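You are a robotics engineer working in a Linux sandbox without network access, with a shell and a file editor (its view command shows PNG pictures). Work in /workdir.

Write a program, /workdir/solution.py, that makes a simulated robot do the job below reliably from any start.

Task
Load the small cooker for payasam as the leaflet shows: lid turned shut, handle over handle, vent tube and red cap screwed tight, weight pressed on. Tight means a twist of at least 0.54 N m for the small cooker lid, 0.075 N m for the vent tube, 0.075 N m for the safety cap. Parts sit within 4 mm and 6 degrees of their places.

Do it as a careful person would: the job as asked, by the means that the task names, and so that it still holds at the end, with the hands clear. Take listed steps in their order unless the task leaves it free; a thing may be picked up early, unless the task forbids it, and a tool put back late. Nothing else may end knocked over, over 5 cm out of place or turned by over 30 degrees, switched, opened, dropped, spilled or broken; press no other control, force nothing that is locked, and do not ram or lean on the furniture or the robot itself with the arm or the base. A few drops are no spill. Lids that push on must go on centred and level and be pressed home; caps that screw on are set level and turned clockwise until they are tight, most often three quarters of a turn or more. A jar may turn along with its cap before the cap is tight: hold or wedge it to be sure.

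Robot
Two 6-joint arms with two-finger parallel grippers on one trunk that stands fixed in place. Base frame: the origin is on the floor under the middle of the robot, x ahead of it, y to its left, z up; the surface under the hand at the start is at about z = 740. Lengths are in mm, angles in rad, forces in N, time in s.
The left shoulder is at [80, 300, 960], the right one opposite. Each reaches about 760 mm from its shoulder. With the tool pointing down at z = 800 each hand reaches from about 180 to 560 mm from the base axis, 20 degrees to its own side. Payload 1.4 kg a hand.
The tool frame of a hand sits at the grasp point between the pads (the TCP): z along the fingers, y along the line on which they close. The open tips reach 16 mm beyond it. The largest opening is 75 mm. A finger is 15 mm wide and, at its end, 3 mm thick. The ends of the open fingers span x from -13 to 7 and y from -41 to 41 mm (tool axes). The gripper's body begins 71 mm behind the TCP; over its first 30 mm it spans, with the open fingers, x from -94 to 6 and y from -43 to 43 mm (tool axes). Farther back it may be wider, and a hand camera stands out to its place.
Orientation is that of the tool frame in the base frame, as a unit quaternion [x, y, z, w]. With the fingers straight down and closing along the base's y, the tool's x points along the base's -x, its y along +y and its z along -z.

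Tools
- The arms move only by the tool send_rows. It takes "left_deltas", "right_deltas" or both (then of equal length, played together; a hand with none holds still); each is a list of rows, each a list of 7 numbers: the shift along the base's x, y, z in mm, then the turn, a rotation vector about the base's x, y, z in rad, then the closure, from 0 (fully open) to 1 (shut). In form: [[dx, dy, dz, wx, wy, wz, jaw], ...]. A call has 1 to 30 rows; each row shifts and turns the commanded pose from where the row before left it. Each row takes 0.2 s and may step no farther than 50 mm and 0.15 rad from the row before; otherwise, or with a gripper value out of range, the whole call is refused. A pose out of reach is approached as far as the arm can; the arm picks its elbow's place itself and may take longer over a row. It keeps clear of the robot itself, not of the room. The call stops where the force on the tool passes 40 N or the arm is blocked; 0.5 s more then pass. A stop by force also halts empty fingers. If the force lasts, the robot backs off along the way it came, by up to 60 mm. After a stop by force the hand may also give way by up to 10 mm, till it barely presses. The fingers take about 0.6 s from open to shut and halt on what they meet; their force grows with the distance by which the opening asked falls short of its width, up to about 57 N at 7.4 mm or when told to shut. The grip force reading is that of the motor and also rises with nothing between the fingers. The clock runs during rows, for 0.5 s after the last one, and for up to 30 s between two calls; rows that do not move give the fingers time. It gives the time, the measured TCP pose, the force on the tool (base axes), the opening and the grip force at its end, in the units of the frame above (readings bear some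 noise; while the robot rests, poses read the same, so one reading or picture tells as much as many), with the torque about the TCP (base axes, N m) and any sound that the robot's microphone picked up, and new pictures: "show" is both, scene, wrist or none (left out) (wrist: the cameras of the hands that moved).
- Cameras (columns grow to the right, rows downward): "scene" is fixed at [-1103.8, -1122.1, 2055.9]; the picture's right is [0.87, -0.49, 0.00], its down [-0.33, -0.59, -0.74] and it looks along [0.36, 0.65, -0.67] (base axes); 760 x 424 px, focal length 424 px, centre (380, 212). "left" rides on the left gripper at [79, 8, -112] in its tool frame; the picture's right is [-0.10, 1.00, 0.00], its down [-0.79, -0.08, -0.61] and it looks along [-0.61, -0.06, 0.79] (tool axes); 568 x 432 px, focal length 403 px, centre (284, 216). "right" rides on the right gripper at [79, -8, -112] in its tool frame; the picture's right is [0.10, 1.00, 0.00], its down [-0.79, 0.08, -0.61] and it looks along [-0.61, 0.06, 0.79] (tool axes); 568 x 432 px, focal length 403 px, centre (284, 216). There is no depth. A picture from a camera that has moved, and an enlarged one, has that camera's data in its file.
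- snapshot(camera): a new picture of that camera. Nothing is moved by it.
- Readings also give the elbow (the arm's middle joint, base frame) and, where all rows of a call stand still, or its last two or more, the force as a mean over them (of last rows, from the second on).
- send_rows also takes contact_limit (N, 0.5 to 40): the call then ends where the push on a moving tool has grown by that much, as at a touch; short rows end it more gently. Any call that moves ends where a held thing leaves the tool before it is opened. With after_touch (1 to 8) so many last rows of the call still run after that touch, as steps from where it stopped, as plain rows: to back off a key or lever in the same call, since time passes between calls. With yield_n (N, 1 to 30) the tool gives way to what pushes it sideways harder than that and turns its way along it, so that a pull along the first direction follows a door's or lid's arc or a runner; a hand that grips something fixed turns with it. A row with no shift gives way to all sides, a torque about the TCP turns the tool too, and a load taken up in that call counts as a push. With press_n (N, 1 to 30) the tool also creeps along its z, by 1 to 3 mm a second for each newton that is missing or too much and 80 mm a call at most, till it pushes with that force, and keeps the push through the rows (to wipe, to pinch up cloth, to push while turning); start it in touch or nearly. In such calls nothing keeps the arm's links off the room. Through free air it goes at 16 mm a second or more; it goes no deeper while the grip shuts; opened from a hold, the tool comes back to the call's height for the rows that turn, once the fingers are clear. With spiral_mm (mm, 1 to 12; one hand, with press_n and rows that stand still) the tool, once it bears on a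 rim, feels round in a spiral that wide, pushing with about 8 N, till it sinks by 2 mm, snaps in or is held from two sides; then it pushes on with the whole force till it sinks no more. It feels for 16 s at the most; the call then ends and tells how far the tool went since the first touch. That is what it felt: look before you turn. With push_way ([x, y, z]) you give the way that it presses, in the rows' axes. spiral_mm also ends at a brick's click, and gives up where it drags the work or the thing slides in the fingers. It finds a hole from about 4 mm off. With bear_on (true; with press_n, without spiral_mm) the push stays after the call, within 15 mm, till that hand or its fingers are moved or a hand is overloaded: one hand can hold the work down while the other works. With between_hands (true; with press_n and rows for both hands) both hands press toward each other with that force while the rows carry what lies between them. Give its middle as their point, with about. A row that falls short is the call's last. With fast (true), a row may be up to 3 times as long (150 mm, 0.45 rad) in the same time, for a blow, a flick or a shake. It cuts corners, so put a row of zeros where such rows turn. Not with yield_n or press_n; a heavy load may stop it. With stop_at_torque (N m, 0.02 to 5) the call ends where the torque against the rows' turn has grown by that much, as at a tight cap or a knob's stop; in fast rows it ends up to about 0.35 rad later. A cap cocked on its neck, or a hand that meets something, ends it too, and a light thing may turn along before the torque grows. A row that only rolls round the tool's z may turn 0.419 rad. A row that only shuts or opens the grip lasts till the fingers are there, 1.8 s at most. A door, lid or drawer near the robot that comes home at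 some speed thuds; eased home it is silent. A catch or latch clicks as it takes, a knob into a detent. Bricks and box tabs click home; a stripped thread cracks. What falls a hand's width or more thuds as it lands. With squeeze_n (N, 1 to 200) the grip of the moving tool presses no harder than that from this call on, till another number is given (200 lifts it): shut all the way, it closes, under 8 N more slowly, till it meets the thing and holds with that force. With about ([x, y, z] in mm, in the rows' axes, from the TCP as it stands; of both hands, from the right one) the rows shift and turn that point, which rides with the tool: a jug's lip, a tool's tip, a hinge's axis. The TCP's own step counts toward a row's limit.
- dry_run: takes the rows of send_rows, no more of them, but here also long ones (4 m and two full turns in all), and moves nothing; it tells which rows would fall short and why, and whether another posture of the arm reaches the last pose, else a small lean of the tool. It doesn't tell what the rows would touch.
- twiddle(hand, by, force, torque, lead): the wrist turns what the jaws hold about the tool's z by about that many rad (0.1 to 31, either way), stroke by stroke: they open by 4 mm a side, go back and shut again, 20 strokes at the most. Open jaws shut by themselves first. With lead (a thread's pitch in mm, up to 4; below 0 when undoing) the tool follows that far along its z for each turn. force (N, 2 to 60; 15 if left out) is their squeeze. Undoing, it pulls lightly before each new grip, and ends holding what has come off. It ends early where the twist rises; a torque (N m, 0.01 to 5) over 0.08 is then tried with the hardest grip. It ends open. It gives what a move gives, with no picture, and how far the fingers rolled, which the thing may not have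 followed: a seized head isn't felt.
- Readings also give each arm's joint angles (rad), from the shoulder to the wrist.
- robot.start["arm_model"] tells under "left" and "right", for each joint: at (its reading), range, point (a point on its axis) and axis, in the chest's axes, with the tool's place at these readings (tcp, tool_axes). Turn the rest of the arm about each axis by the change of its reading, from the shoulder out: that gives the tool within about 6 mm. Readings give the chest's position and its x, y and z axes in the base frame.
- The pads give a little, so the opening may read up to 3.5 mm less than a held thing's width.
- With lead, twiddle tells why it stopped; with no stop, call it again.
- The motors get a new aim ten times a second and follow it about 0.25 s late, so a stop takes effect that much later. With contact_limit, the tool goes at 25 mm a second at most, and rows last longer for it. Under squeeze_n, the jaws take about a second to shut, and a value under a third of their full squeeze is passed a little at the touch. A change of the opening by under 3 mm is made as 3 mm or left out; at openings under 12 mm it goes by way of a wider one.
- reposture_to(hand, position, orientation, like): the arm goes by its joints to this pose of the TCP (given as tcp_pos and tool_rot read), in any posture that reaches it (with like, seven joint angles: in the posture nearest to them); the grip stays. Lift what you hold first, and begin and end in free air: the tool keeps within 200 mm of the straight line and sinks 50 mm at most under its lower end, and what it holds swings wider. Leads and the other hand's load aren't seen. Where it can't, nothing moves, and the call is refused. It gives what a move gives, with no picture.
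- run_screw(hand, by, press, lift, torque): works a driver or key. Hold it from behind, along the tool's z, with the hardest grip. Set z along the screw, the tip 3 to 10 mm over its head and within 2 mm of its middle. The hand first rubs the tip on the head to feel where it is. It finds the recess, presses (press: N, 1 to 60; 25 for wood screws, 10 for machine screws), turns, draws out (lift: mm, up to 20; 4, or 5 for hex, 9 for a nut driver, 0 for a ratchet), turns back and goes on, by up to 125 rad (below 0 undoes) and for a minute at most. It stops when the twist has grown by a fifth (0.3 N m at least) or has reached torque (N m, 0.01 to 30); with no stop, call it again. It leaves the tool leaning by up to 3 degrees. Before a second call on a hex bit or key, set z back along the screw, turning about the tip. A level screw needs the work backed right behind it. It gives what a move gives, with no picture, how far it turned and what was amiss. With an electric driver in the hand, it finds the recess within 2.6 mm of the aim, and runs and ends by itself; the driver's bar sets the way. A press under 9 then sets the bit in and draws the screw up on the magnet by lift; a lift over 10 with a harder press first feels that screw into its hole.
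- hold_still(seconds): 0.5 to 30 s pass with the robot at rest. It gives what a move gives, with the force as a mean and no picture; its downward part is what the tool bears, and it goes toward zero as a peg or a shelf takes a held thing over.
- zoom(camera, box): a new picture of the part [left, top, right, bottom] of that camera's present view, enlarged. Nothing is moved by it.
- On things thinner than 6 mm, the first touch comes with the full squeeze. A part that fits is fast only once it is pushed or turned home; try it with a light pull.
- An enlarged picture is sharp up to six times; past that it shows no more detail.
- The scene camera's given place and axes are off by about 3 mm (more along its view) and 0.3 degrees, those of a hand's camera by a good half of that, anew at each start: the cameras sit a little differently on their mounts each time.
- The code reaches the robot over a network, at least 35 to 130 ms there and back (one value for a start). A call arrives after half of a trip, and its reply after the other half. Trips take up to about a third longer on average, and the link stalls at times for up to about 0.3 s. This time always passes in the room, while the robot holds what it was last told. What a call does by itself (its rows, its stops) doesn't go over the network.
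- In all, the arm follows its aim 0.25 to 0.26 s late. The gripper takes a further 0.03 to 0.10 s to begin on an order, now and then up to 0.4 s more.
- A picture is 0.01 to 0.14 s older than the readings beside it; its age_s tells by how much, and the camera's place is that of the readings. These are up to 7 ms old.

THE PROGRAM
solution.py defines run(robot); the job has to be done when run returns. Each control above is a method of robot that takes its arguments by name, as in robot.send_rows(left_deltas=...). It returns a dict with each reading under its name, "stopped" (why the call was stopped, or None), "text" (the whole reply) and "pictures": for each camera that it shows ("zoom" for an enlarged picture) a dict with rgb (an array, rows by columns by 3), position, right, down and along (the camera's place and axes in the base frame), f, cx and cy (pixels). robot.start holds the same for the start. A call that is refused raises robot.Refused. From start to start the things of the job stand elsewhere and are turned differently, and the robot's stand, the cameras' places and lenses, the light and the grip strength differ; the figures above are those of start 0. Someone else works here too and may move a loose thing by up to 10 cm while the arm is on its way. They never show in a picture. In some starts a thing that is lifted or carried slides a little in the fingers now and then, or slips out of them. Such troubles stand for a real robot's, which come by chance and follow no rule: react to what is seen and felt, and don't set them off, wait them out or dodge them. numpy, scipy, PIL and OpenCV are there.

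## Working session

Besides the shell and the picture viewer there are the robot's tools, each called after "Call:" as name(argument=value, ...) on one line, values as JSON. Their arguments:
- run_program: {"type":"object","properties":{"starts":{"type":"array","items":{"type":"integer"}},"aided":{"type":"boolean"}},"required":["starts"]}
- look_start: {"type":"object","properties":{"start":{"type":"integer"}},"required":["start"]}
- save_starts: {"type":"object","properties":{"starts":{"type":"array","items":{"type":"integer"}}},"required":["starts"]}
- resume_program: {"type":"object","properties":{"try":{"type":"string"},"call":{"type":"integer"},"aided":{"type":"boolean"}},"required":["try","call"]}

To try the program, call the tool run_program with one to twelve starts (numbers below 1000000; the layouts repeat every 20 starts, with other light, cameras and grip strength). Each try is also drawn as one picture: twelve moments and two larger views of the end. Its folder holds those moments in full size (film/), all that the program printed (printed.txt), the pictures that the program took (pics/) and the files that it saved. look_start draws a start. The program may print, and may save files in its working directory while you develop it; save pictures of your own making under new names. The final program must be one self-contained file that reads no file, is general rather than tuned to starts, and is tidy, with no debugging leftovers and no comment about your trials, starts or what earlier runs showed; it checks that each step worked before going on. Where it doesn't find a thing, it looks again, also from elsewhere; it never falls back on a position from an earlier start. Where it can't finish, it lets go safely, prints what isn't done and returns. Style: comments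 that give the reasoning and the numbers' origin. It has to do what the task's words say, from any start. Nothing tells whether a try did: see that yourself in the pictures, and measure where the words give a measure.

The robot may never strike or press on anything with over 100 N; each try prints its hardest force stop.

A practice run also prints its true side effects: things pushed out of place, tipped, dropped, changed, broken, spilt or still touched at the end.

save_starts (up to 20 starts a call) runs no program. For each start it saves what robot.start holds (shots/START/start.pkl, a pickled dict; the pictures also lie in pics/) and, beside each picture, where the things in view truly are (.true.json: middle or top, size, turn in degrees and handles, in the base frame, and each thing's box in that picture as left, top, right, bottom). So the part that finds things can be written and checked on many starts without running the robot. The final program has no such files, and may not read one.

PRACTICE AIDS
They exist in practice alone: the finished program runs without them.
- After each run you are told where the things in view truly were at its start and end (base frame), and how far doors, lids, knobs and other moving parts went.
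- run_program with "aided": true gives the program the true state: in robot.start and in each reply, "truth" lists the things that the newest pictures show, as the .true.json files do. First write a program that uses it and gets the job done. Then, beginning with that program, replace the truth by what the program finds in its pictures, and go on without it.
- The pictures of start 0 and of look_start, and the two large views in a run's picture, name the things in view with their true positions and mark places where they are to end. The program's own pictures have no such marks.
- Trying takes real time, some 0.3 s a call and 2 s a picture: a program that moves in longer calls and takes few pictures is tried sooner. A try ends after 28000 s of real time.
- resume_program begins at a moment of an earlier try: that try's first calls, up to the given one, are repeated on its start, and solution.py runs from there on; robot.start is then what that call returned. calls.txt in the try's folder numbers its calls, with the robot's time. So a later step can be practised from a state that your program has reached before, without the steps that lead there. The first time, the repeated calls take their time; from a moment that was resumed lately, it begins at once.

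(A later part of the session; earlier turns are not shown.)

View /workdir/runs/002_start1/pics/000_scene.png

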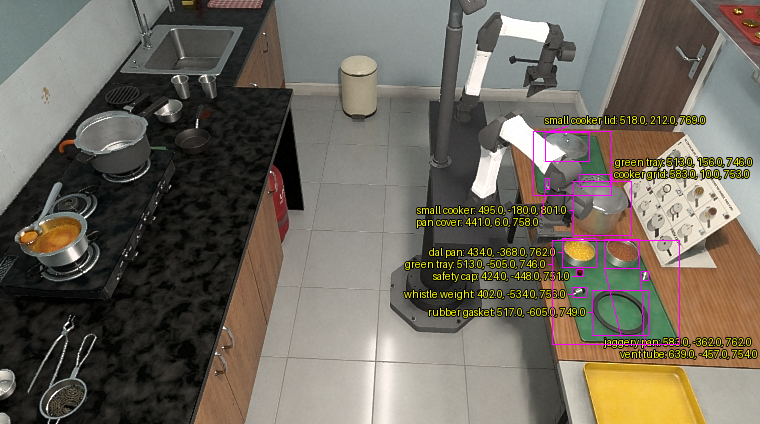

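```bash
cd /workdir; cat > tab.py <<'E'
import json,pickle
import numpy as np
T={}
for s in range(20):
    d=json.load(open(f'shots/{s}/pics/000_scene.true.json'))
    st=pickle.load(open(f'shots/{s}/start.pkl','rb'))
    print('start',s,st['left_tcp_pos'],st['right_tcp_pos'],st['pictures']['scene']['position'],st['pictures']['scene']['f'],st['pictures']['left']['f'],st['pictures']['right']['f'], st['chest position'])
    for t in d['things']:
        T.setdefault(t['name'],[]).append((s,t))
for n,l in T.items():
    print(n)
    for s,t in l:
        print('  ',s,t['centre'],t['size'],t['yaw'],t['tilt'],t['foot_top_z'], {k:v for k,v in t.items() if k not in('name','centre','size','yaw','tilt','foot_top_z','box')} or '')
E
python3 tab.py
python3 - <<'E'
from PIL import Image
for k in range(2):
    W=Image.new('RGB',(760*2,424*5))
    for i in range(10):
        im=Image.open(f'/workdir/shots/{k*10+i}/pics/000_scene.png')
        W.paste(im,((i%2)*760,(i//2)*424))
    W.save(f'/workdir/pics/scenes{k}.png')
E
```

```text
start 0 [307.6, 300.9, 1010.3] [297.3, -259.8, 1009.8] [-1103.8 -1122.1  2055.9] 423.5 402.7 402.7 [-0.0, 0.1, 960.0]
start 1 [308.2, 301.0, 1009.7] [200.8, -519.6, 1009.7] [ -216.6 -1626.4  2158.6] 527.5 402.7 402.7 [-0.1, -0.1, 960.0]
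start 2 [272.0, 36.3, 1010.1] [207.8, -509.3, 1009.6] [ -123.3 -1555.9  1423. ] 429.8 402.7 402.7 [0.2, -0.0, 959.9]
start 3 [257.8, 92.9, 1010.0] [239.3, -485.7, 1009.9] [-363.4 1809.6 1230.8] 478.1 402.7 402.7 [-0.1, -0.1, 960.0]
start 4 [307.2, 299.4, 1010.5] [303.8, -253.2, 1011.0] [ -383.8 -1439.3  1887.7] 418.0 402.7 402.7 [0.1, -0.1, 960.0]
start 5 [274.9, 32.2, 1010.8] [285.7, -272.1, 1010.9] [ -489.5 -1607.1  2097.9] 527.9 402.7 402.7 [0.2, 0.1, 960.0]
start 6 [271.6, 28.2, 1010.4] [295.1, -262.7, 1010.2] [ -299.7 -1467.6  1775. ] 427.0 402.7 402.7 [0.0, 0.0, 960.1]
start 7 [290.5, 416.9, 1007.6] [222.6, -498.9, 1033.6] [-189.2 1361.6 2189. ] 499.8 402.7 402.7 [-0.1, 0.1, 960.2]
start 8 [295.5, 403.6, 1008.6] [313.1, -240.1, 1010.0] [   94.7 -1326.2  1820.3] 413.7 402.7 402.7 [0.2, -0.2, 959.9]
start 9 [305.6, 299.1, 1010.6] [293.5, -264.7, 1009.9] [-175.2  897.5 2075.6] 397.4 402.7 402.7 [-0.1, -0.2, 959.9]
start 10 [273.0, 21.4, 1009.6] [262.1, -295.6, 1009.8] [ -222.1 -1495.5  2283. ] 534.6 402.7 402.7 [-0.1, 0.1, 960.0]
start 11 [292.8, 412.2, 1008.1] [315.6, -238.0, 1010.1] [ -214.9 -1585.9  2153.1] 541.7 402.7 402.7 [0.1, -0.1, 960.2]
start 12 [292.9, 159.6, 1010.0] [269.0, -53.7, 1010.2] [ -580.4 -1215.   1855.7] 413.1 402.7 402.7 [0.1, 0.0, 959.8]
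start 13 [260.3, 85.1, 1010.3] [289.4, -166.7, 1010.0] [-1264.1 -1136.8  2284.8] 523.9 402.7 402.7 [0.1, 0.0, 960.0]
start 14 [308.6, 128.5, 1010.3] [265.0, -452.4, 1008.6] [-828.6 -859.  2102.7] 424.7 402.7 402.7 [0.0, 0.1, 959.9]
start 15 [258.4, 87.7, 1010.0] [315.2, -237.7, 1009.7] [   18.  -1075.   2136.9] 402.3 402.7 402.7 [-0.1, 0.0, 960.2]
start 16 [268.5, 54.1, 1009.9] [294.4, -263.5, 1009.9] [  -66.1 -1410.2  1761.3] 419.3 402.7 402.7 [-0.0, -0.1, 960.1]
start 17 [270.5, 45.8, 1010.2] [217.6, -508.3, 1011.2] [-1442.9 -1323.8  1979.6] 529.9 402.7 402.7 [0.0, -0.1, 959.9]
start 18 [307.9, 298.8, 1010.5] [270.2, -287.7, 1009.9] [-474.5  751.7 2228.7] 393.4 402.7 402.7 [-0.2, 0.0, 959.9]
start 19 [247.7, 114.3, 1030.4] [303.6, -140.2, 1009.9] [ -963.8 -1280.8  2242.4] 520.5 402.7 402.7 [-0.1, -0.0, 960.0]
small cooker
   0 [395.0, -180.0, 801.0] [294.0, 178.0, 122.0] 180.0 0 [740.0, 862.0] 
   1 [495.0, -180.0, 801.0] [294.0, 178.0, 122.0] -180.0 0 [740.0, 862.0] 
   2 [445.0, -130.0, 801.0] [294.0, 178.0, 122.0] -180.0 0 [740.0, 862.0] 
   3 [445.0, -80.0, 801.0] [294.0, 178.0, 122.0] -180.0 0 [740.0, 862.0] 
   4 [483.0, -162.0, 801.0] [294.0, 178.0, 122.0] 180.0 0 [740.0, 862.0] 
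   5 [475.0, -120.0, 801.0] [294.0, 178.0, 122.0] 0.0 0 [740.0, 862.0] 
   6 [420.0, -178.0, 801.0] [294.0, 178.0, 122.0] 178.0 0 [740.0, 862.0] 
   7 [497.0, -124.0, 801.0] [294.0, 178.0, 122.0] -174.0 0 [740.0, 862.0] 
   8 [505.0, -131.0, 801.0] [294.0, 178.0, 122.0] 179.0 0 [740.0, 862.0] 
   9 [429.0, -182.0, 801.0] [294.0, 178.0, 122.0] -178.0 0 [740.0, 862.0] 
   10 [404.0, -184.0, 801.0] [294.0, 178.0, 122.0] 180.0 0 [740.0, 862.0] 
   11 [486.0, -133.0, 801.0] [294.0, 178.0, 122.0] 180.0 0 [740.0, 862.0] 
   12 [352.0, 23.0, 801.0] [294.0, 178.0, 122.0] -176.0 0 [740.0, 862.0] 
   13 [411.0, -81.0, 801.0] [294.0, 178.0, 122.0] 177.0 0 [740.0, 862.0] 
   14 [539.0, 12.0, 801.0] [294.0, 178.0, 122.0] -180.0 0 [740.0, 862.0] 
   15 [461.0, -82.0, 801.0] [294.0, 178.0, 122.0] -179.0 0 [740.0, 862.0] 
   16 [395.0, -132.0, 801.0] [294.0, 178.0, 122.0] -178.0 0 [740.0, 862.0] 
   17 [415.0, -120.0, 801.0] [294.0, 178.0, 122.0] 175.0 0 [740.0, 862.0] 
   18 [425.0, -170.0, 801.0] [294.0, 178.0, 122.0] -174.0 0 [740.0, 862.0] 
   19 [448.0, -32.0, 801.0] [294.0, 178.0, 122.0] -180.0 0 [740.0, 862.0] 
cooker grid
   0 [454.0, 11.0, 753.0] [120.0, 120.0, 18.0] 84.0 0 [744.0, 762.0] 
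   1 [583.0, 10.0, 753.0] [120.0, 120.0, 18.0] 86.0 0 [744.0, 762.0] 
   2 [549.0, 56.0, 753.0] [120.0, 120.0, 18.0] 91.0 0 [744.0, 762.0] 
   3 [535.0, 119.0, 753.0] [120.0, 120.0, 18.0] 87.0 0 [744.0, 762.0] 
   4 [550.0, 33.0, 753.0] [120.0, 120.0, 18.0] 92.0 0 [744.0, 762.0] 
   5 [510.0, 59.0, 753.0] [120.0, 120.0, 18.0] 88.0 0 [744.0, 762.0] 
   6 [522.0, 6.0, 753.0] [120.0, 120.0, 18.0] 91.0 0 [744.0, 762.0] 
   7 [574.0, 73.0, 753.0] [120.0, 120.0, 18.0] 85.0 0 [744.0, 762.0] 
   8 [592.0, 79.0, 753.0] [120.0, 120.0, 18.0] 95.0 0 [744.0, 762.0] 
   9 [522.0, 12.0, 753.0] [120.0, 120.0, 18.0] 86.0 0 [744.0, 762.0] 
   10 [533.0, 13.0, 753.0] [120.0, 120.0, 18.0] 89.0 0 [744.0, 762.0] 
   11 [586.0, 73.0, 753.0] [120.0, 120.0, 18.0] 95.0 0 [744.0, 762.0] 
   12 [438.0, 237.0, 753.0] [120.0, 120.0, 18.0] 93.0 0 [744.0, 762.0] 
   13 [461.0, 107.0, 753.0] [120.0, 120.0, 18.0] 85.0 0 [744.0, 762.0] 
   14 [622.0, 205.0, 753.0] [120.0, 120.0, 18.0] 92.0 0 [744.0, 762.0] 
   15 [541.0, 96.0, 753.0] [120.0, 120.0, 18.0] 90.0 0 [744.0, 762.0] 
   16 [514.0, 56.0, 753.0] [120.0, 120.0, 18.0] 85.0 0 [744.0, 762.0] 
   17 [495.0, 77.0, 753.0] [120.0, 120.0, 18.0] 88.0 0 [744.0, 762.0] 
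   18 [497.0, 18.0, 753.0] [120.0, 120.0, 18.0] 93.0 0 [744.0, 762.0] 
   19 [503.0, 153.0, 753.0] [120.0, 120.0, 18.0] 88.0 0 [744.0, 762.0] 
dal pan
   0 [310.0, -365.0, 762.0] [109.0, 109.0, 36.0] 90.0 0 [744.0, 780.0] 
   1 [434.0, -368.0, 762.0] [109.0, 109.0, 36.0] 92.0 0 [744.0, 780.0] 
   2 [360.0, -315.0, 762.0] [109.0, 109.0, 36.0] 90.0 0 [744.0, 780.0] 
   3 [358.0, -262.0, 762.0] [109.0, 109.0, 36.0] 90.0 0 [744.0, 780.0] 
   4 [410.0, -365.0, 762.0] [109.0, 109.0, 36.0] 90.0 0 [744.0, 780.0] 
   5 [364.0, -331.0, 762.0] [109.0, 109.0, 36.0] -1.0 0 [744.0, 780.0] 
   6 [360.0, -365.0, 762.0] [109.0, 109.0, 36.0] 90.0 0 [744.0, 780.0] 
   7 [410.0, -315.0, 762.0] [109.0, 109.0, 36.0] 90.0 0 [744.0, 780.0] 
   8 [441.0, -322.0, 762.0] [109.0, 109.0, 36.0] -97.0 0 [744.0, 780.0] 
   9 [360.0, -365.0, 762.0] [109.0, 109.0, 36.0] 90.0 0 [744.0, 780.0] 
   10 [360.0, -365.0, 762.0] [109.0, 109.0, 36.0] 90.0 0 [744.0, 780.0] 
   11 [416.0, -314.0, 762.0] [109.0, 109.0, 36.0] -66.0 0 [744.0, 780.0] 
   12 [294.0, -165.0, 762.0] [109.0, 109.0, 36.0] 89.0 0 [744.0, 780.0] 
   13 [310.0, -265.0, 762.0] [109.0, 109.0, 36.0] 90.0 0 [744.0, 780.0] 
   14 [460.0, -165.0, 762.0] [109.0, 109.0, 36.0] 90.0 0 [744.0, 780.0] 
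   15 [360.0, -277.0, 762.0] [109.0, 109.0, 36.0] 93.0 0 [744.0, 780.0] 
   16 [320.0, -323.0, 762.0] [109.0, 109.0, 36.0] 91.0 0 [744.0, 780.0] 
   17 [369.0, -310.0, 762.0] [109.0, 109.0, 36.0] 83.0 0 [744.0, 780.0] 
   18 [360.0, -365.0, 762.0] [109.0, 109.0, 36.0] 90.0 0 [744.0, 780.0] 
   19 [357.0, -211.0, 762.0] [109.0, 109.0, 36.0] 90.0 0 [744.0, 780.0] 
jaggery pan
   0 [460.0, -365.0, 762.0] [109.0, 109.0, 36.0] 90.0 0 [744.0, 780.0] 
   1 [583.0, -362.0, 762.0] [109.0, 109.0, 36.0] 92.0 0 [744.0, 780.0] 
   2 [497.0, -302.0, 762.0] [109.0, 109.0, 36.0] 90.0 0 [744.0, 780.0] 
   3 [508.0, -261.0, 762.0] [109.0, 109.0, 36.0] 90.0 0 [744.0, 780.0] 
   4 [560.0, -365.0, 762.0] [109.0, 109.0, 36.0] 90.0 0 [744.0, 780.0] 
   5 [502.0, -315.0, 762.0] [109.0, 109.0, 36.0] 91.0 0 [744.0, 780.0] 
   6 [510.0, -365.0, 762.0] [109.0, 109.0, 36.0] 90.0 0 [744.0, 780.0] 
   7 [560.0, -315.0, 762.0] [109.0, 109.0, 36.0] 90.0 0 [744.0, 780.0] 
   8 [577.0, -302.0, 762.0] [109.0, 109.0, 36.0] 2.0 0 [744.0, 780.0] 
   9 [510.0, -365.0, 762.0] [109.0, 109.0, 36.0] 90.0 0 [744.0, 780.0] 
   10 [510.0, -365.0, 762.0] [109.0, 109.0, 36.0] 90.0 0 [744.0, 780.0] 
   11 [556.0, -321.0, 762.0] [109.0, 109.0, 36.0] 89.0 0 [744.0, 780.0] 
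   12 [444.0, -168.0, 762.0] [109.0, 109.0, 36.0] 89.0 0 [744.0, 780.0] 
   13 [460.0, -265.0, 762.0] [109.0, 109.0, 36.0] 90.0 0 [744.0, 780.0] 
   14 [610.0, -165.0, 762.0] [109.0, 109.0, 36.0] 90.0 0 [744.0, 780.0] 
   15 [509.0, -269.0, 762.0] [109.0, 109.0, 36.0] 93.0 0 [744.0, 780.0] 
   16 [470.0, -319.0, 762.0] [109.0, 109.0, 36.0] 91.0 0 [744.0, 780.0] 
   17 [497.0, -316.0, 762.0] [109.0, 109.0, 36.0] 90.0 0 [744.0, 780.0] 
   18 [510.0, -365.0, 762.0] [109.0, 109.0, 36.0] 90.0 0 [744.0, 780.0] 
   19 [507.0, -211.0, 762.0] [109.0, 109.0, 36.0] 90.0 0 [744.0, 780.0] 
pan cover
   0 [295.0, 29.0, 757.0] [112.0, 112.0, 26.0] 84.0 0 [744.0, 770.0] 
   1 [441.0, 6.0, 758.0] [112.0, 112.0, 26.0] -5.0 1 [744.0, 772.0] 
   2 [374.0, 56.0, 758.0] [112.0, 112.0, 26.0] -30.0 1 [744.0, 772.0] 
   3 [376.0, 129.0, 757.0] [112.0, 112.0, 26.0] 87.0 0 [744.0, 770.0] 
   4 [390.0, 29.0, 757.0] [112.0, 112.0, 26.0] 92.0 0 [744.0, 770.0] 
   5 [350.0, 66.0, 757.0] [112.0, 112.0, 26.0] 88.0 0 [744.0, 770.0] 
   6 [362.0, 3.0, 757.0] [112.0, 112.0, 26.0] 91.0 0 [744.0, 770.0] 
   7 [414.0, 87.0, 757.0] [112.0, 112.0, 26.0] 85.0 0 [744.0, 770.0] 
   8 [433.0, 66.0, 757.0] [112.0, 112.0, 26.0] 95.0 0 [744.0, 770.0] 
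   9 [362.0, 24.0, 757.0] [112.0, 112.0, 26.0] 86.0 0 [744.0, 770.0] 
   10 [373.0, 17.0, 757.0] [112.0, 112.0, 26.0] 89.0 0 [744.0, 770.0] 
   11 [426.0, 58.0, 757.0] [112.0, 112.0, 26.0] 95.0 0 [744.0, 770.0] 
   12 [278.0, 230.0, 757.0] [112.0, 112.0, 26.0] 93.0 0 [744.0, 770.0] 
   13 [302.0, 120.0, 757.0] [112.0, 112.0, 26.0] 85.0 0 [744.0, 770.0] 
   14 [462.0, 198.0, 757.0] [112.0, 112.0, 26.0] 92.0 0 [744.0, 770.0] 
   15 [381.0, 95.0, 757.0] [112.0, 112.0, 26.0] 90.0 0 [744.0, 770.0] 
   16 [305.0, 55.0, 757.0] [112.0, 112.0, 26.0] 90.0 0 [744.0, 770.0] 
   17 [335.0, 83.0, 757.0] [112.0, 112.0, 26.0] 88.0 0 [744.0, 770.0] 
   18 [327.0, 28.0, 757.0] [112.0, 112.0, 26.0] 90.0 0 [744.0, 770.0] 
   19 [343.0, 160.0, 757.0] [112.0, 112.0, 26.0] 88.0 0 [744.0, 770.0] 
rubber gasket
   0 [439.0, -609.0, 749.0] [170.0, 167.0, 11.0] -110.0 0 [744.0, 755.0] 
   1 [517.0, -605.0, 749.0] [170.0, 167.0, 11.0] 92.0 0 [744.0, 755.0] 
   2 [467.0, -560.0, 749.0] [170.0, 167.0, 11.0] 90.0 0 [744.0, 755.0] 
   3 [435.0, -501.0, 749.0] [170.0, 167.0, 11.0] 90.0 0 [744.0, 755.0] 
   4 [485.0, -605.0, 749.0] [170.0, 167.0, 11.0] 90.0 0 [744.0, 755.0] 
   5 [429.0, -556.0, 749.0] [170.0, 167.0, 11.0] 91.0 0 [744.0, 755.0] 
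   6 [435.0, -605.0, 749.0] [170.0, 167.0, 11.0] 90.0 0 [744.0, 755.0] 
   7 [544.0, -556.0, 749.0] [170.0, 167.0, 11.0] -3.0 0 [744.0, 755.0] 
   8 [485.0, -555.0, 749.0] [170.0, 167.0, 11.0] 90.0 0 [744.0, 755.0] 
   9 [435.0, -605.0, 749.0] [170.0, 167.0, 11.0] 90.0 0 [744.0, 755.0] 
   10 [435.0, -605.0, 749.0] [170.0, 167.0, 11.0] 90.0 0 [744.0, 755.0] 
   11 [478.0, -560.0, 749.0] [170.0, 167.0, 11.0] 89.0 0 [744.0, 755.0] 
   12 [365.0, -406.0, 749.0] [170.0, 167.0, 11.0] 89.0 0 [744.0, 755.0] 
   13 [400.0, -507.0, 749.0] [170.0, 167.0, 11.0] 96.0 0 [744.0, 755.0] 
   14 [535.0, -405.0, 749.0] [170.0, 167.0, 11.0] 90.0 0 [744.0, 755.0] 
   15 [492.0, -506.0, 749.0] [170.0, 167.0, 11.0] -158.0 0 [744.0, 755.0] 
   16 [438.0, -525.0, 749.0] [170.0, 167.0, 11.0] 9.0 0 [744.0, 755.0] 
   17 [424.0, -557.0, 749.0] [170.0, 167.0, 11.0] 90.0 0 [744.0, 755.0] 
   18 [435.0, -605.0, 749.0] [170.0, 167.0, 11.0] 90.0 0 [744.0, 755.0] 
   19 [431.0, -451.0, 749.0] [170.0, 167.0, 11.0] 90.0 0 [744.0, 755.0] 
small cooker lid
   0 [397.0, 215.0, 769.0] [284.0, 188.0, 50.0] -96.0 0 [744.0, 794.0] 
   1 [518.0, 212.0, 769.0] [284.0, 188.0, 50.0] -94.0 0 [744.0, 794.0] 
   2 [437.0, 308.0, 769.0] [284.0, 188.0, 50.0] 144.0 0 [744.0, 794.0] 
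   3 [467.0, 321.0, 769.0] [284.0, 188.0, 50.0] -93.0 0 [744.0, 794.0] 
   4 [464.0, 228.0, 769.0] [284.0, 188.0, 50.0] -88.0 0 [744.0, 794.0] 
   5 [446.0, 304.0, 769.0] [284.0, 188.0, 50.0] 145.0 0 [744.0, 794.0] 
   6 [437.0, 201.0, 769.0] [284.0, 188.0, 50.0] -89.0 0 [744.0, 794.0] 
   7 [511.0, 276.0, 769.0] [284.0, 188.0, 50.0] -95.0 0 [744.0, 794.0] 
   8 [497.0, 269.0, 769.0] [284.0, 188.0, 50.0] -85.0 0 [744.0, 794.0] 
   9 [456.0, 215.0, 769.0] [284.0, 188.0, 50.0] -94.0 0 [744.0, 794.0] 
   10 [458.0, 212.0, 769.0] [284.0, 188.0, 50.0] -91.0 0 [744.0, 794.0] 
   11 [487.0, 261.0, 769.0] [284.0, 188.0, 50.0] -85.0 0 [744.0, 794.0] 
   12 [349.0, 430.0, 769.0] [284.0, 188.0, 50.0] -87.0 0 [744.0, 794.0] 
   13 [398.0, 310.0, 769.0] [284.0, 188.0, 50.0] -95.0 0 [744.0, 794.0] 
   14 [533.0, 399.0, 769.0] [284.0, 188.0, 50.0] -88.0 0 [744.0, 794.0] 
   15 [459.0, 293.0, 769.0] [284.0, 188.0, 50.0] -90.0 0 [744.0, 794.0] 
   16 [390.0, 275.0, 769.0] [284.0, 188.0, 50.0] 0.0 0 [744.0, 794.0] 
   17 [422.0, 277.0, 769.0] [284.0, 188.0, 50.0] -92.0 0 [744.0, 794.0] 
   18 [392.0, 254.0, 769.0] [284.0, 188.0, 50.0] 157.0 0 [744.0, 794.0] 
   19 [431.0, 353.0, 769.0] [284.0, 188.0, 50.0] -92.0 0 [744.0, 794.0] 
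vent tube
   0 [561.0, -339.0, 750.0] [20.0, 20.0, 32.0] 65.0 90 [740.0, 760.0] 
   1 [639.0, -457.0, 754.0] [20.0, 20.0, 32.0] -116.0 90 [744.0, 764.0] 
   2 [616.0, -338.0, 750.0] [20.0, 20.0, 32.0] -80.0 90 [740.0, 760.0] 
   3 [561.0, -349.0, 754.0] [20.0, 20.0, 32.0] 112.0 90 [740.0, 768.0] 
   4 [718.0, -436.0, 750.0] [20.0, 20.0, 32.0] 152.0 90 [740.0, 760.0] 
   5 [616.0, -420.0, 750.0] [20.0, 20.0, 32.0] -162.0 90 [740.0, 760.0] 
   6 [567.0, -447.0, 754.0] [20.0, 20.0, 32.0] 124.0 90 [742.0, 766.0] 
   7 [607.0, -403.0, 754.0] [20.0, 20.0, 32.0] -72.0 90 [744.0, 764.0] 
   8 [654.0, -491.0, 750.0] [20.0, 20.0, 32.0] -23.0 90 [740.0, 760.0] 
   9 [647.0, -436.0, 750.0] [20.0, 20.0, 32.0] 164.0 90 [740.0, 760.0] 
   10 [607.0, -310.0, 750.0] [20.0, 20.0, 32.0] -49.0 90 [740.0, 760.0] 
   11 [689.0, -374.0, 750.0] [20.0, 20.0, 32.0] -145.0 90 [740.0, 760.0] 
   12 [468.0, -286.0, 754.0] [20.0, 20.0, 32.0] 21.0 90 [744.0, 764.0] 
   13 [508.0, -378.0, 754.0] [20.0, 20.0, 32.0] 140.0 90 [744.0, 764.0] 
   15 [596.0, -363.0, 754.0] [20.0, 20.0, 32.0] 23.0 74 [740.0, 768.0] 
   16 [471.0, -399.0, 754.0] [20.0, 20.0, 32.0] 103.0 90 [744.0, 764.0] 
   17 [547.0, -496.0, 754.0] [20.0, 20.0, 32.0] 17.0 90 [744.0, 764.0] 
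   19 [609.0, -227.0, 750.0] [20.0, 20.0, 32.0] 25.0 90 [740.0, 760.0] 
safety cap
   0 [418.0, -455.0, 751.0] [20.0, 20.0, 15.0] -110.0 0 [744.0, 759.0] 
   1 [424.0, -448.0, 751.0] [20.0, 20.0, 15.0] -3.0 0 [744.0, 759.0] 
   2 [346.0, -500.0, 751.0] [20.0, 20.0, 15.0] 104.0 0 [744.0, 759.0] 
   3 [485.0, -382.0, 751.0] [20.0, 20.0, 15.0] 134.0 0 [744.0, 759.0] 
   4 [353.0, -445.0, 751.0] [20.0, 20.0, 15.0] -99.0 0 [744.0, 759.0] 
   5 [319.0, -492.0, 751.0] [20.0, 20.0, 15.0] -170.0 0 [744.0, 759.0] 
   6 [383.0, -451.0, 751.0] [20.0, 20.0, 15.0] -130.0 0 [744.0, 759.0] 
   7 [515.0, -439.0, 751.0] [20.0, 20.0, 15.0] 170.0 0 [744.0, 759.0] 
   8 [372.0, -535.0, 751.0] [20.0, 20.0, 15.0] 83.0 0 [744.0, 759.0] 
   10 [322.0, -577.0, 751.0] [20.0, 20.0, 15.0] -7.0 0 [744.0, 759.0] 
   11 [480.0, -425.0, 751.0] [20.0, 20.0, 15.0] 89.0 0 [744.0, 759.0] 
   12 [354.0, -249.0, 751.0] [20.0, 20.0, 15.0] 121.0 0 [744.0, 759.0] 
   13 [304.0, -385.0, 751.0] [20.0, 20.0, 15.0] 111.0 0 [744.0, 759.0] 
   14 [414.0, -367.0, 751.0] [20.0, 20.0, 15.0] 132.0 0 [744.0, 759.0] 
   15 [399.0, -367.0, 751.0] [20.0, 20.0, 15.0] -136.0 0 [744.0, 759.0] 
   16 [221.0, -267.0, 747.0] [20.0, 20.0, 15.0] -180.0 0 [740.0, 755.0] 
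   17 [471.0, -428.0, 751.0] [20.0, 20.0, 15.0] 115.0 0 [744.0, 759.0] 
   18 [355.0, -465.0, 751.0] [20.0, 20.0, 15.0] -134.0 0 [744.0, 759.0] 
   19 [447.0, -339.0, 751.0] [20.0, 20.0, 15.0] 133.0 0 [744.0, 759.0] 
whistle weight
   0 [222.0, -461.0, 752.0] [25.0, 25.0, 35.0] 89.0 90 [740.0, 765.0] 
   1 [402.0, -534.0, 756.0] [25.0, 25.0, 35.0] 28.0 90 [744.0, 769.0] 
   2 [373.0, -424.0, 756.0] [25.0, 25.0, 35.0] -143.0 90 [744.0, 769.0] 
   3 [389.0, -383.0, 756.0] [25.0, 25.0, 35.0] -176.0 90 [744.0, 769.0] 
   4 [421.0, -466.0, 756.0] [25.0, 25.0, 35.0] -176.0 90 [744.0, 769.0] 
   5 [467.0, -426.0, 756.0] [25.0, 25.0, 35.0] -108.0 90 [744.0, 769.0] 
   6 [271.0, -458.0, 752.0] [25.0, 25.0, 35.0] 80.0 90 [740.0, 765.0] 
   7 [392.0, -513.0, 756.0] [25.0, 25.0, 35.0] -59.0 90 [744.0, 769.0] 
   8 [310.0, -331.0, 752.0] [25.0, 25.0, 35.0] -99.0 90 [740.0, 765.0] 
   9 [392.0, -481.0, 756.0] [25.0, 25.0, 35.0] -43.0 90 [744.0, 769.0] 
   10 [361.0, -454.0, 756.0] [25.0, 25.0, 35.0] 5.0 90 [744.0, 769.0] 
   11 [359.0, -506.0, 756.0] [25.0, 25.0, 35.0] 13.0 90 [744.0, 769.0] 
   12 [240.0, -283.0, 756.0] [25.0, 25.0, 35.0] -26.0 90 [744.0, 769.0] 
   14 [419.0, -289.0, 756.0] [25.0, 25.0, 35.0] -3.0 90 [744.0, 769.0] 
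   15 [329.0, -443.0, 756.0] [25.0, 25.0, 35.0] -15.0 90 [744.0, 769.0] 
   16 [281.0, -557.0, 756.0] [25.0, 25.0, 35.0] -52.0 90 [744.0, 769.0] 
   17 [307.0, -461.0, 756.0] [25.0, 25.0, 35.0] 43.0 90 [744.0, 769.0] 
   18 [303.0, -470.0, 756.0] [25.0, 25.0, 35.0] -105.0 90 [744.0, 769.0] 
   19 [316.0, -354.0, 756.0] [25.0, 25.0, 35.0] 169.0 90 [744.0, 769.0] 
green tray
   0 [390.0, 159.0, 746.0] [420.0, 300.0, 12.0] -96.0 0 [740.0, 752.0] 
   0 [385.0, -505.0, 746.0] [420.0, 300.0, 12.0] -90.0 0 [740.0, 752.0] 
   1 [513.0, 156.0, 746.0] [420.0, 300.0, 12.0] -94.0 0 [740.0, 752.0] 
   1 [513.0, -505.0, 746.0] [420.0, 300.0, 12.0] -88.0 0 [740.0, 752.0] 
   2 [435.0, -455.0, 746.0] [420.0, 300.0, 12.0] -90.0 0 [740.0, 752.0] 
   2 [467.0, 195.0, 746.0] [420.0, 300.0, 12.0] -89.0 0 [740.0, 752.0] 
   3 [434.0, -401.0, 746.0] [420.0, 300.0, 12.0] -90.0 0 [740.0, 752.0] 
   3 [464.0, 264.0, 746.0] [420.0, 300.0, 12.0] -93.0 0 [740.0, 752.0] 
   4 [466.0, 171.0, 746.0] [420.0, 300.0, 12.0] -88.0 0 [740.0, 752.0] 
   4 [485.0, -505.0, 746.0] [420.0, 300.0, 12.0] -90.0 0 [740.0, 752.0] 
   5 [436.0, 203.0, 746.0] [420.0, 300.0, 12.0] -92.0 0 [740.0, 752.0] 
   5 [428.0, -456.0, 746.0] [420.0, 300.0, 12.0] -89.0 0 [740.0, 752.0] 
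   6 [439.0, 144.0, 746.0] [420.0, 300.0, 12.0] -89.0 0 [740.0, 752.0] 
   6 [435.0, -505.0, 746.0] [420.0, 300.0, 12.0] -90.0 0 [740.0, 752.0] 
   7 [485.0, -455.0, 746.0] [420.0, 300.0, 12.0] -90.0 0 [740.0, 752.0] 
   7 [506.0, 220.0, 746.0] [420.0, 300.0, 12.0] -95.0 0 [740.0, 752.0] 
   8 [485.0, -455.0, 746.0] [420.0, 300.0, 12.0] -90.0 0 [740.0, 752.0] 
   8 [502.0, 212.0, 746.0] [420.0, 300.0, 12.0] -85.0 0 [740.0, 752.0] 
   9 [452.0, 158.0, 746.0] [420.0, 300.0, 12.0] -94.0 0 [740.0, 752.0] 
   9 [435.0, -505.0, 746.0] [420.0, 300.0, 12.0] -90.0 0 [740.0, 752.0] 
   10 [456.0, 155.0, 746.0] [420.0, 300.0, 12.0] -91.0 0 [740.0, 752.0] 
   10 [435.0, -505.0, 746.0] [420.0, 300.0, 12.0] -90.0 0 [740.0, 752.0] 
   11 [479.0, -460.0, 746.0] [420.0, 300.0, 12.0] -91.0 0 [740.0, 752.0] 
   11 [493.0, 205.0, 746.0] [420.0, 300.0, 12.0] -85.0 0 [740.0, 752.0] 
   12 [352.0, 373.0, 746.0] [420.0, 300.0, 12.0] -87.0 0 [740.0, 752.0] 
   12 [366.0, -306.0, 746.0] [420.0, 300.0, 12.0] -91.0 0 [740.0, 752.0] 
   13 [393.0, 253.0, 746.0] [420.0, 300.0, 12.0] -95.0 0 [740.0, 752.0] 
   13 [385.0, -405.0, 746.0] [420.0, 300.0, 12.0] -90.0 0 [740.0, 752.0] 
   14 [535.0, -305.0, 746.0] [420.0, 300.0, 12.0] -90.0 0 [740.0, 752.0] 
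   14 [536.0, 342.0, 746.0] [420.0, 300.0, 12.0] -88.0 0 [740.0, 752.0] 
   15 [441.0, -413.0, 746.0] [420.0, 300.0, 12.0] -87.0 0 [740.0, 752.0] 
   15 [460.0, 236.0, 746.0] [420.0, 300.0, 12.0] -90.0 0 [740.0, 752.0] 
   16 [385.0, 195.0, 746.0] [420.0, 300.0, 12.0] -90.0 0 [740.0, 752.0] 
   16 [398.0, -461.0, 746.0] [420.0, 300.0, 12.0] -89.0 0 [740.0, 752.0] 
   17 [423.0, -457.0, 746.0] [420.0, 300.0, 12.0] -90.0 0 [740.0, 752.0] 
   17 [420.0, 220.0, 746.0] [420.0, 300.0, 12.0] -92.0 0 [740.0, 752.0] 
   18 [406.0, 169.0, 746.0] [420.0, 300.0, 12.0] -90.0 0 [740.0, 752.0] 
   18 [435.0, -505.0, 746.0] [420.0, 300.0, 12.0] -90.0 0 [740.0, 752.0] 
   19 [431.0, -351.0, 746.0] [420.0, 300.0, 12.0] -90.0 0 [740.0, 752.0] 
   19 [429.0, 296.0, 746.0] [420.0, 300.0, 12.0] -92.0 0 [740.0, 752.0] 
cooker leaflet
   0 [702.0, -187.0, 873.0] [420.0, 193.0, 265.0] -93.0 0 [740.0, 1005.0] 
   12 [658.0, -69.0, 873.0] [420.0, 193.0, 265.0] -93.0 0 [740.0, 1005.0] 
```

```bash
cd /workdir; cat > solution.py <<'E'
import numpy as np
from scipy.spatial.transform import Rotation as Rot
from PIL import Image

def run(robot):
    st=robot.start
    print([m for m in dir(robot) if not m.startswith('_')])
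    print(st.get('truth'))
    p=np.array(st['right_tcp_pos']);R=Rot.from_quat(st['right_tool_rot'])
    def go(pt,Rt,show='wrist'):
        nonlocal p,R
        d=np.array(pt)-p; w=(Rt*R.inv()).as_rotvec()
        n=int(max(np.linalg.norm(d)/40,np.linalg.norm(w)/0.14,1))+1
        r=robot.send_rows(right_deltas=[[*(d/n),*(w/n),0.0]]*n,show=show)
        p=np.array(pt);R=Rt
        print(r['text'])
        return r
    D=Rot.from_quat([0,1,0,0])
    r=go([480,-187,1010],D)
    z=robot.zoom(camera='right',box=[0,0,568,432])
    print({k:(v if k!='rgb' else v.shape) for k,v in z['pictures']['zoom'].items()})
    r=go([520,-187,980],Rot.from_euler('y',-0.1)*D)
    for b in ([100,0,284,140],[250,0,434,140],[100,110,284,250],[250,110,434,250]):
        z=robot.zoom(camera='right',box=b)
        print({k:(v if k!='rgb' else v.shape) for k,v in z['pictures']['zoom'].items()})
    r=go([450,-187,1050],Rot.from_euler('y',-0.5)*D)
    r=go([450,-187,1100],Rot.from_euler('y',-0.6)*D)
E
```

```text
(no output)
```

Call:
run_program(starts=[0], aided=true)

```text
start 0: the program ran to its end; ended at 5 s after 9 calls; force stops 0; side effects: none; picture: runs/003_start0/film.png
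truly, at the start (base frame, mm): small cooker middle [395.0, -180.0, 801.0], turned 180.0 degrees; cooker grid middle [454.0, 11.0, 753.0], turned 84.0 degrees; dal pan middle [310.0, -365.0, 762.0], turned 90.0 degrees; jaggery pan middle [460.0, -365.0, 762.0], turned 90.0 degrees; pan cover middle [295.0, 29.0, 757.0], turned 84.0 degrees; rubber gasket middle [439.0, -609.0, 749.0], turned -110.0 degrees; small cooker lid middle [397.0, 215.0, 769.0], turned -96.0 degrees; vent tube middle [561.0, -339.0, 750.0], turned 65.0 degrees; safety cap middle [418.0, -455.0, 751.0], turned -110.0 degrees; whistle weight middle [222.0, -461.0, 752.0], turned 89.0 degrees; green tray middle [390.0, 159.0, 746.0], turned -96.0 degrees; green tray middle [385.0, -505.0, 746.0], turned -90.0 degrees; cooker leaflet middle [702.0, -187.0, 873.0], turned -93.0 degrees
truly, at the end (base frame, mm): small cooker middle [395.0, -180.0, 801.0], turned 180.0 degrees; cooker grid middle [454.0, 11.0, 753.0], turned 84.0 degrees; dal pan middle [310.0, -365.0, 762.0], turned 90.0 degrees; jaggery pan middle [460.0, -365.0, 762.0], turned 90.0 degrees; pan cover middle [295.0, 29.0, 757.0], turned 84.0 degrees; rubber gasket middle [439.0, -609.0, 749.0], turned -110.0 degrees; small cooker lid middle [397.0, 215.0, 769.0], turned -96.0 degrees; whistle weight middle [222.0, -461.0, 752.0], turned 89.0 degrees; green tray middle [390.0, 159.0, 746.0], turned -96.0 degrees; cooker leaflet middle [702.0, -187.0, 873.0], turned -93.0 degrees
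wn': array([0.7247, 0.0704, 0.6855]), 'along': array([ 0.6825,  0.0638, -0.7281]), 'f': 1242.8, 'cx': 567.9, 'cy': 666.5, 'age_s': 0.043, 'rgb': (432, 568, 3)}
{'position': array([ 340.3, -229.8, 1083.3]), 'right': array([-0.0948,  0.9955, -0.0019]), 'down': array([0.7246, 0.0703, 0.6855]), 'along': array([ 0.6826,  0.0637, -0.728 ]), 'f': 1242.8, 'cx': 105.0, 'cy': 666.5, 'age_s': 0.032, 'rgb': (432, 568, 3)}
{'position': array([ 340.3, -229.8, 1083.3]), 'right': array([-0.0948,  0.9955, -0.0019]), 'down': array([0.7246, 0.0703, 0.6855]), 'along': array([ 0.6826,  0.0636, -0.728 ]), 'f': 1242.8, 'cx': 567.9, 'cy': 327.1, 'age_s': 0.036, 'rgb': (432, 568, 3)}
{'position': array([ 340.3, -229.8, 1083.3]), 'right': array([-0.0948,  0.9955, -0.0019]), 'down': array([0.7246, 0.0703, 0.6856]), 'along': array([ 0.6827,  0.0636, -0.728 ]), 'f': 1242.8, 'cx': 105.0, 'cy': 327.1, 'age_s': 0.039, 'rgb': (432, 568, 3)}
time: 3.7
left_tcp_pos: [307.6, 300.9, 1010.3]
left_tool_rot: [0.002, 1.0, 0.003, 0.002]
left_contact_force: [0.4, 0.2, -0.3]
left_ft_torque: [0.0, 0.01, -0.03]
left_gripper_width: 75.0
left_gripper_force: 0.0
left_joint angles: [0.0, 0.077, 0.0, 1.625, 1.436, 1.576, -0.003]
left_elbow: [99.9, 299.9, 1223.0]
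right_tcp_pos: [360.3, -222.8, 1047.7]
right_tool_rot: [-0.005, 0.97, 0.003, 0.244]
right_contact_force: [1.4, 1.1, 1.0]
right_ft_torque: [0.04, 0.01, 0.06]
right_gripper_width: 75.0
right_gripper_force: 0.0
right_joint angles: [0.284, -0.108, 0.0, 1.686, 1.086, 1.696, 0.244]
right_elbow: [52.1, -301.9, 1222.0]
right joints allow a turn about the tool's z of: [1.92, -2.443]
chest position: [-0.0, 0.1, 960.0]
chest axes: [[1.0, 0.0, 0.0], [0.0, 1.0, 0.0], [0.0, 0.0, 1.0]]
time: 4.7
left_tcp_pos: [307.6, 300.9, 1010.3]
left_tool_rot: [0.002, 1.0, 0.003, 0.002]
left_contact_force: [0.3, -0.2, 0.5]
left_ft_torque: [0.02, 0.04, 0.01]
left_gripper_width: 75.0
left_gripper_force: 0.0
left_joint angles: [0.0, 0.077, 0.0, 1.625, 1.436, 1.576, -0.003]
left_elbow: [99.9, 299.9, 1223.0]
right_tcp_pos: [362.0, -221.9, 1098.4]
right_tool_rot: [-0.002, 0.954, 0.005, 0.298]
right_contact_force: [-0.6, -0.1, -1.0]
right_ft_torque: [0.02, -0.08, -0.01]
right_gripper_width: 75.0
right_gripper_force: 0.1
right_joint angles: [0.304, -0.14, 0.0, 1.541, 1.155, 1.731, 0.251]
right_elbow: [44.0, -304.8, 1220.9]
right joints allow a turn about the tool's z of: [1.745, -2.443]
chest position: [-0.0, 0.1, 960.0]
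chest axes: [[1.0, 0.0, 0.0], [0.0, 1.0, 0.0], [0.0, 0.0, 1.0]]
```

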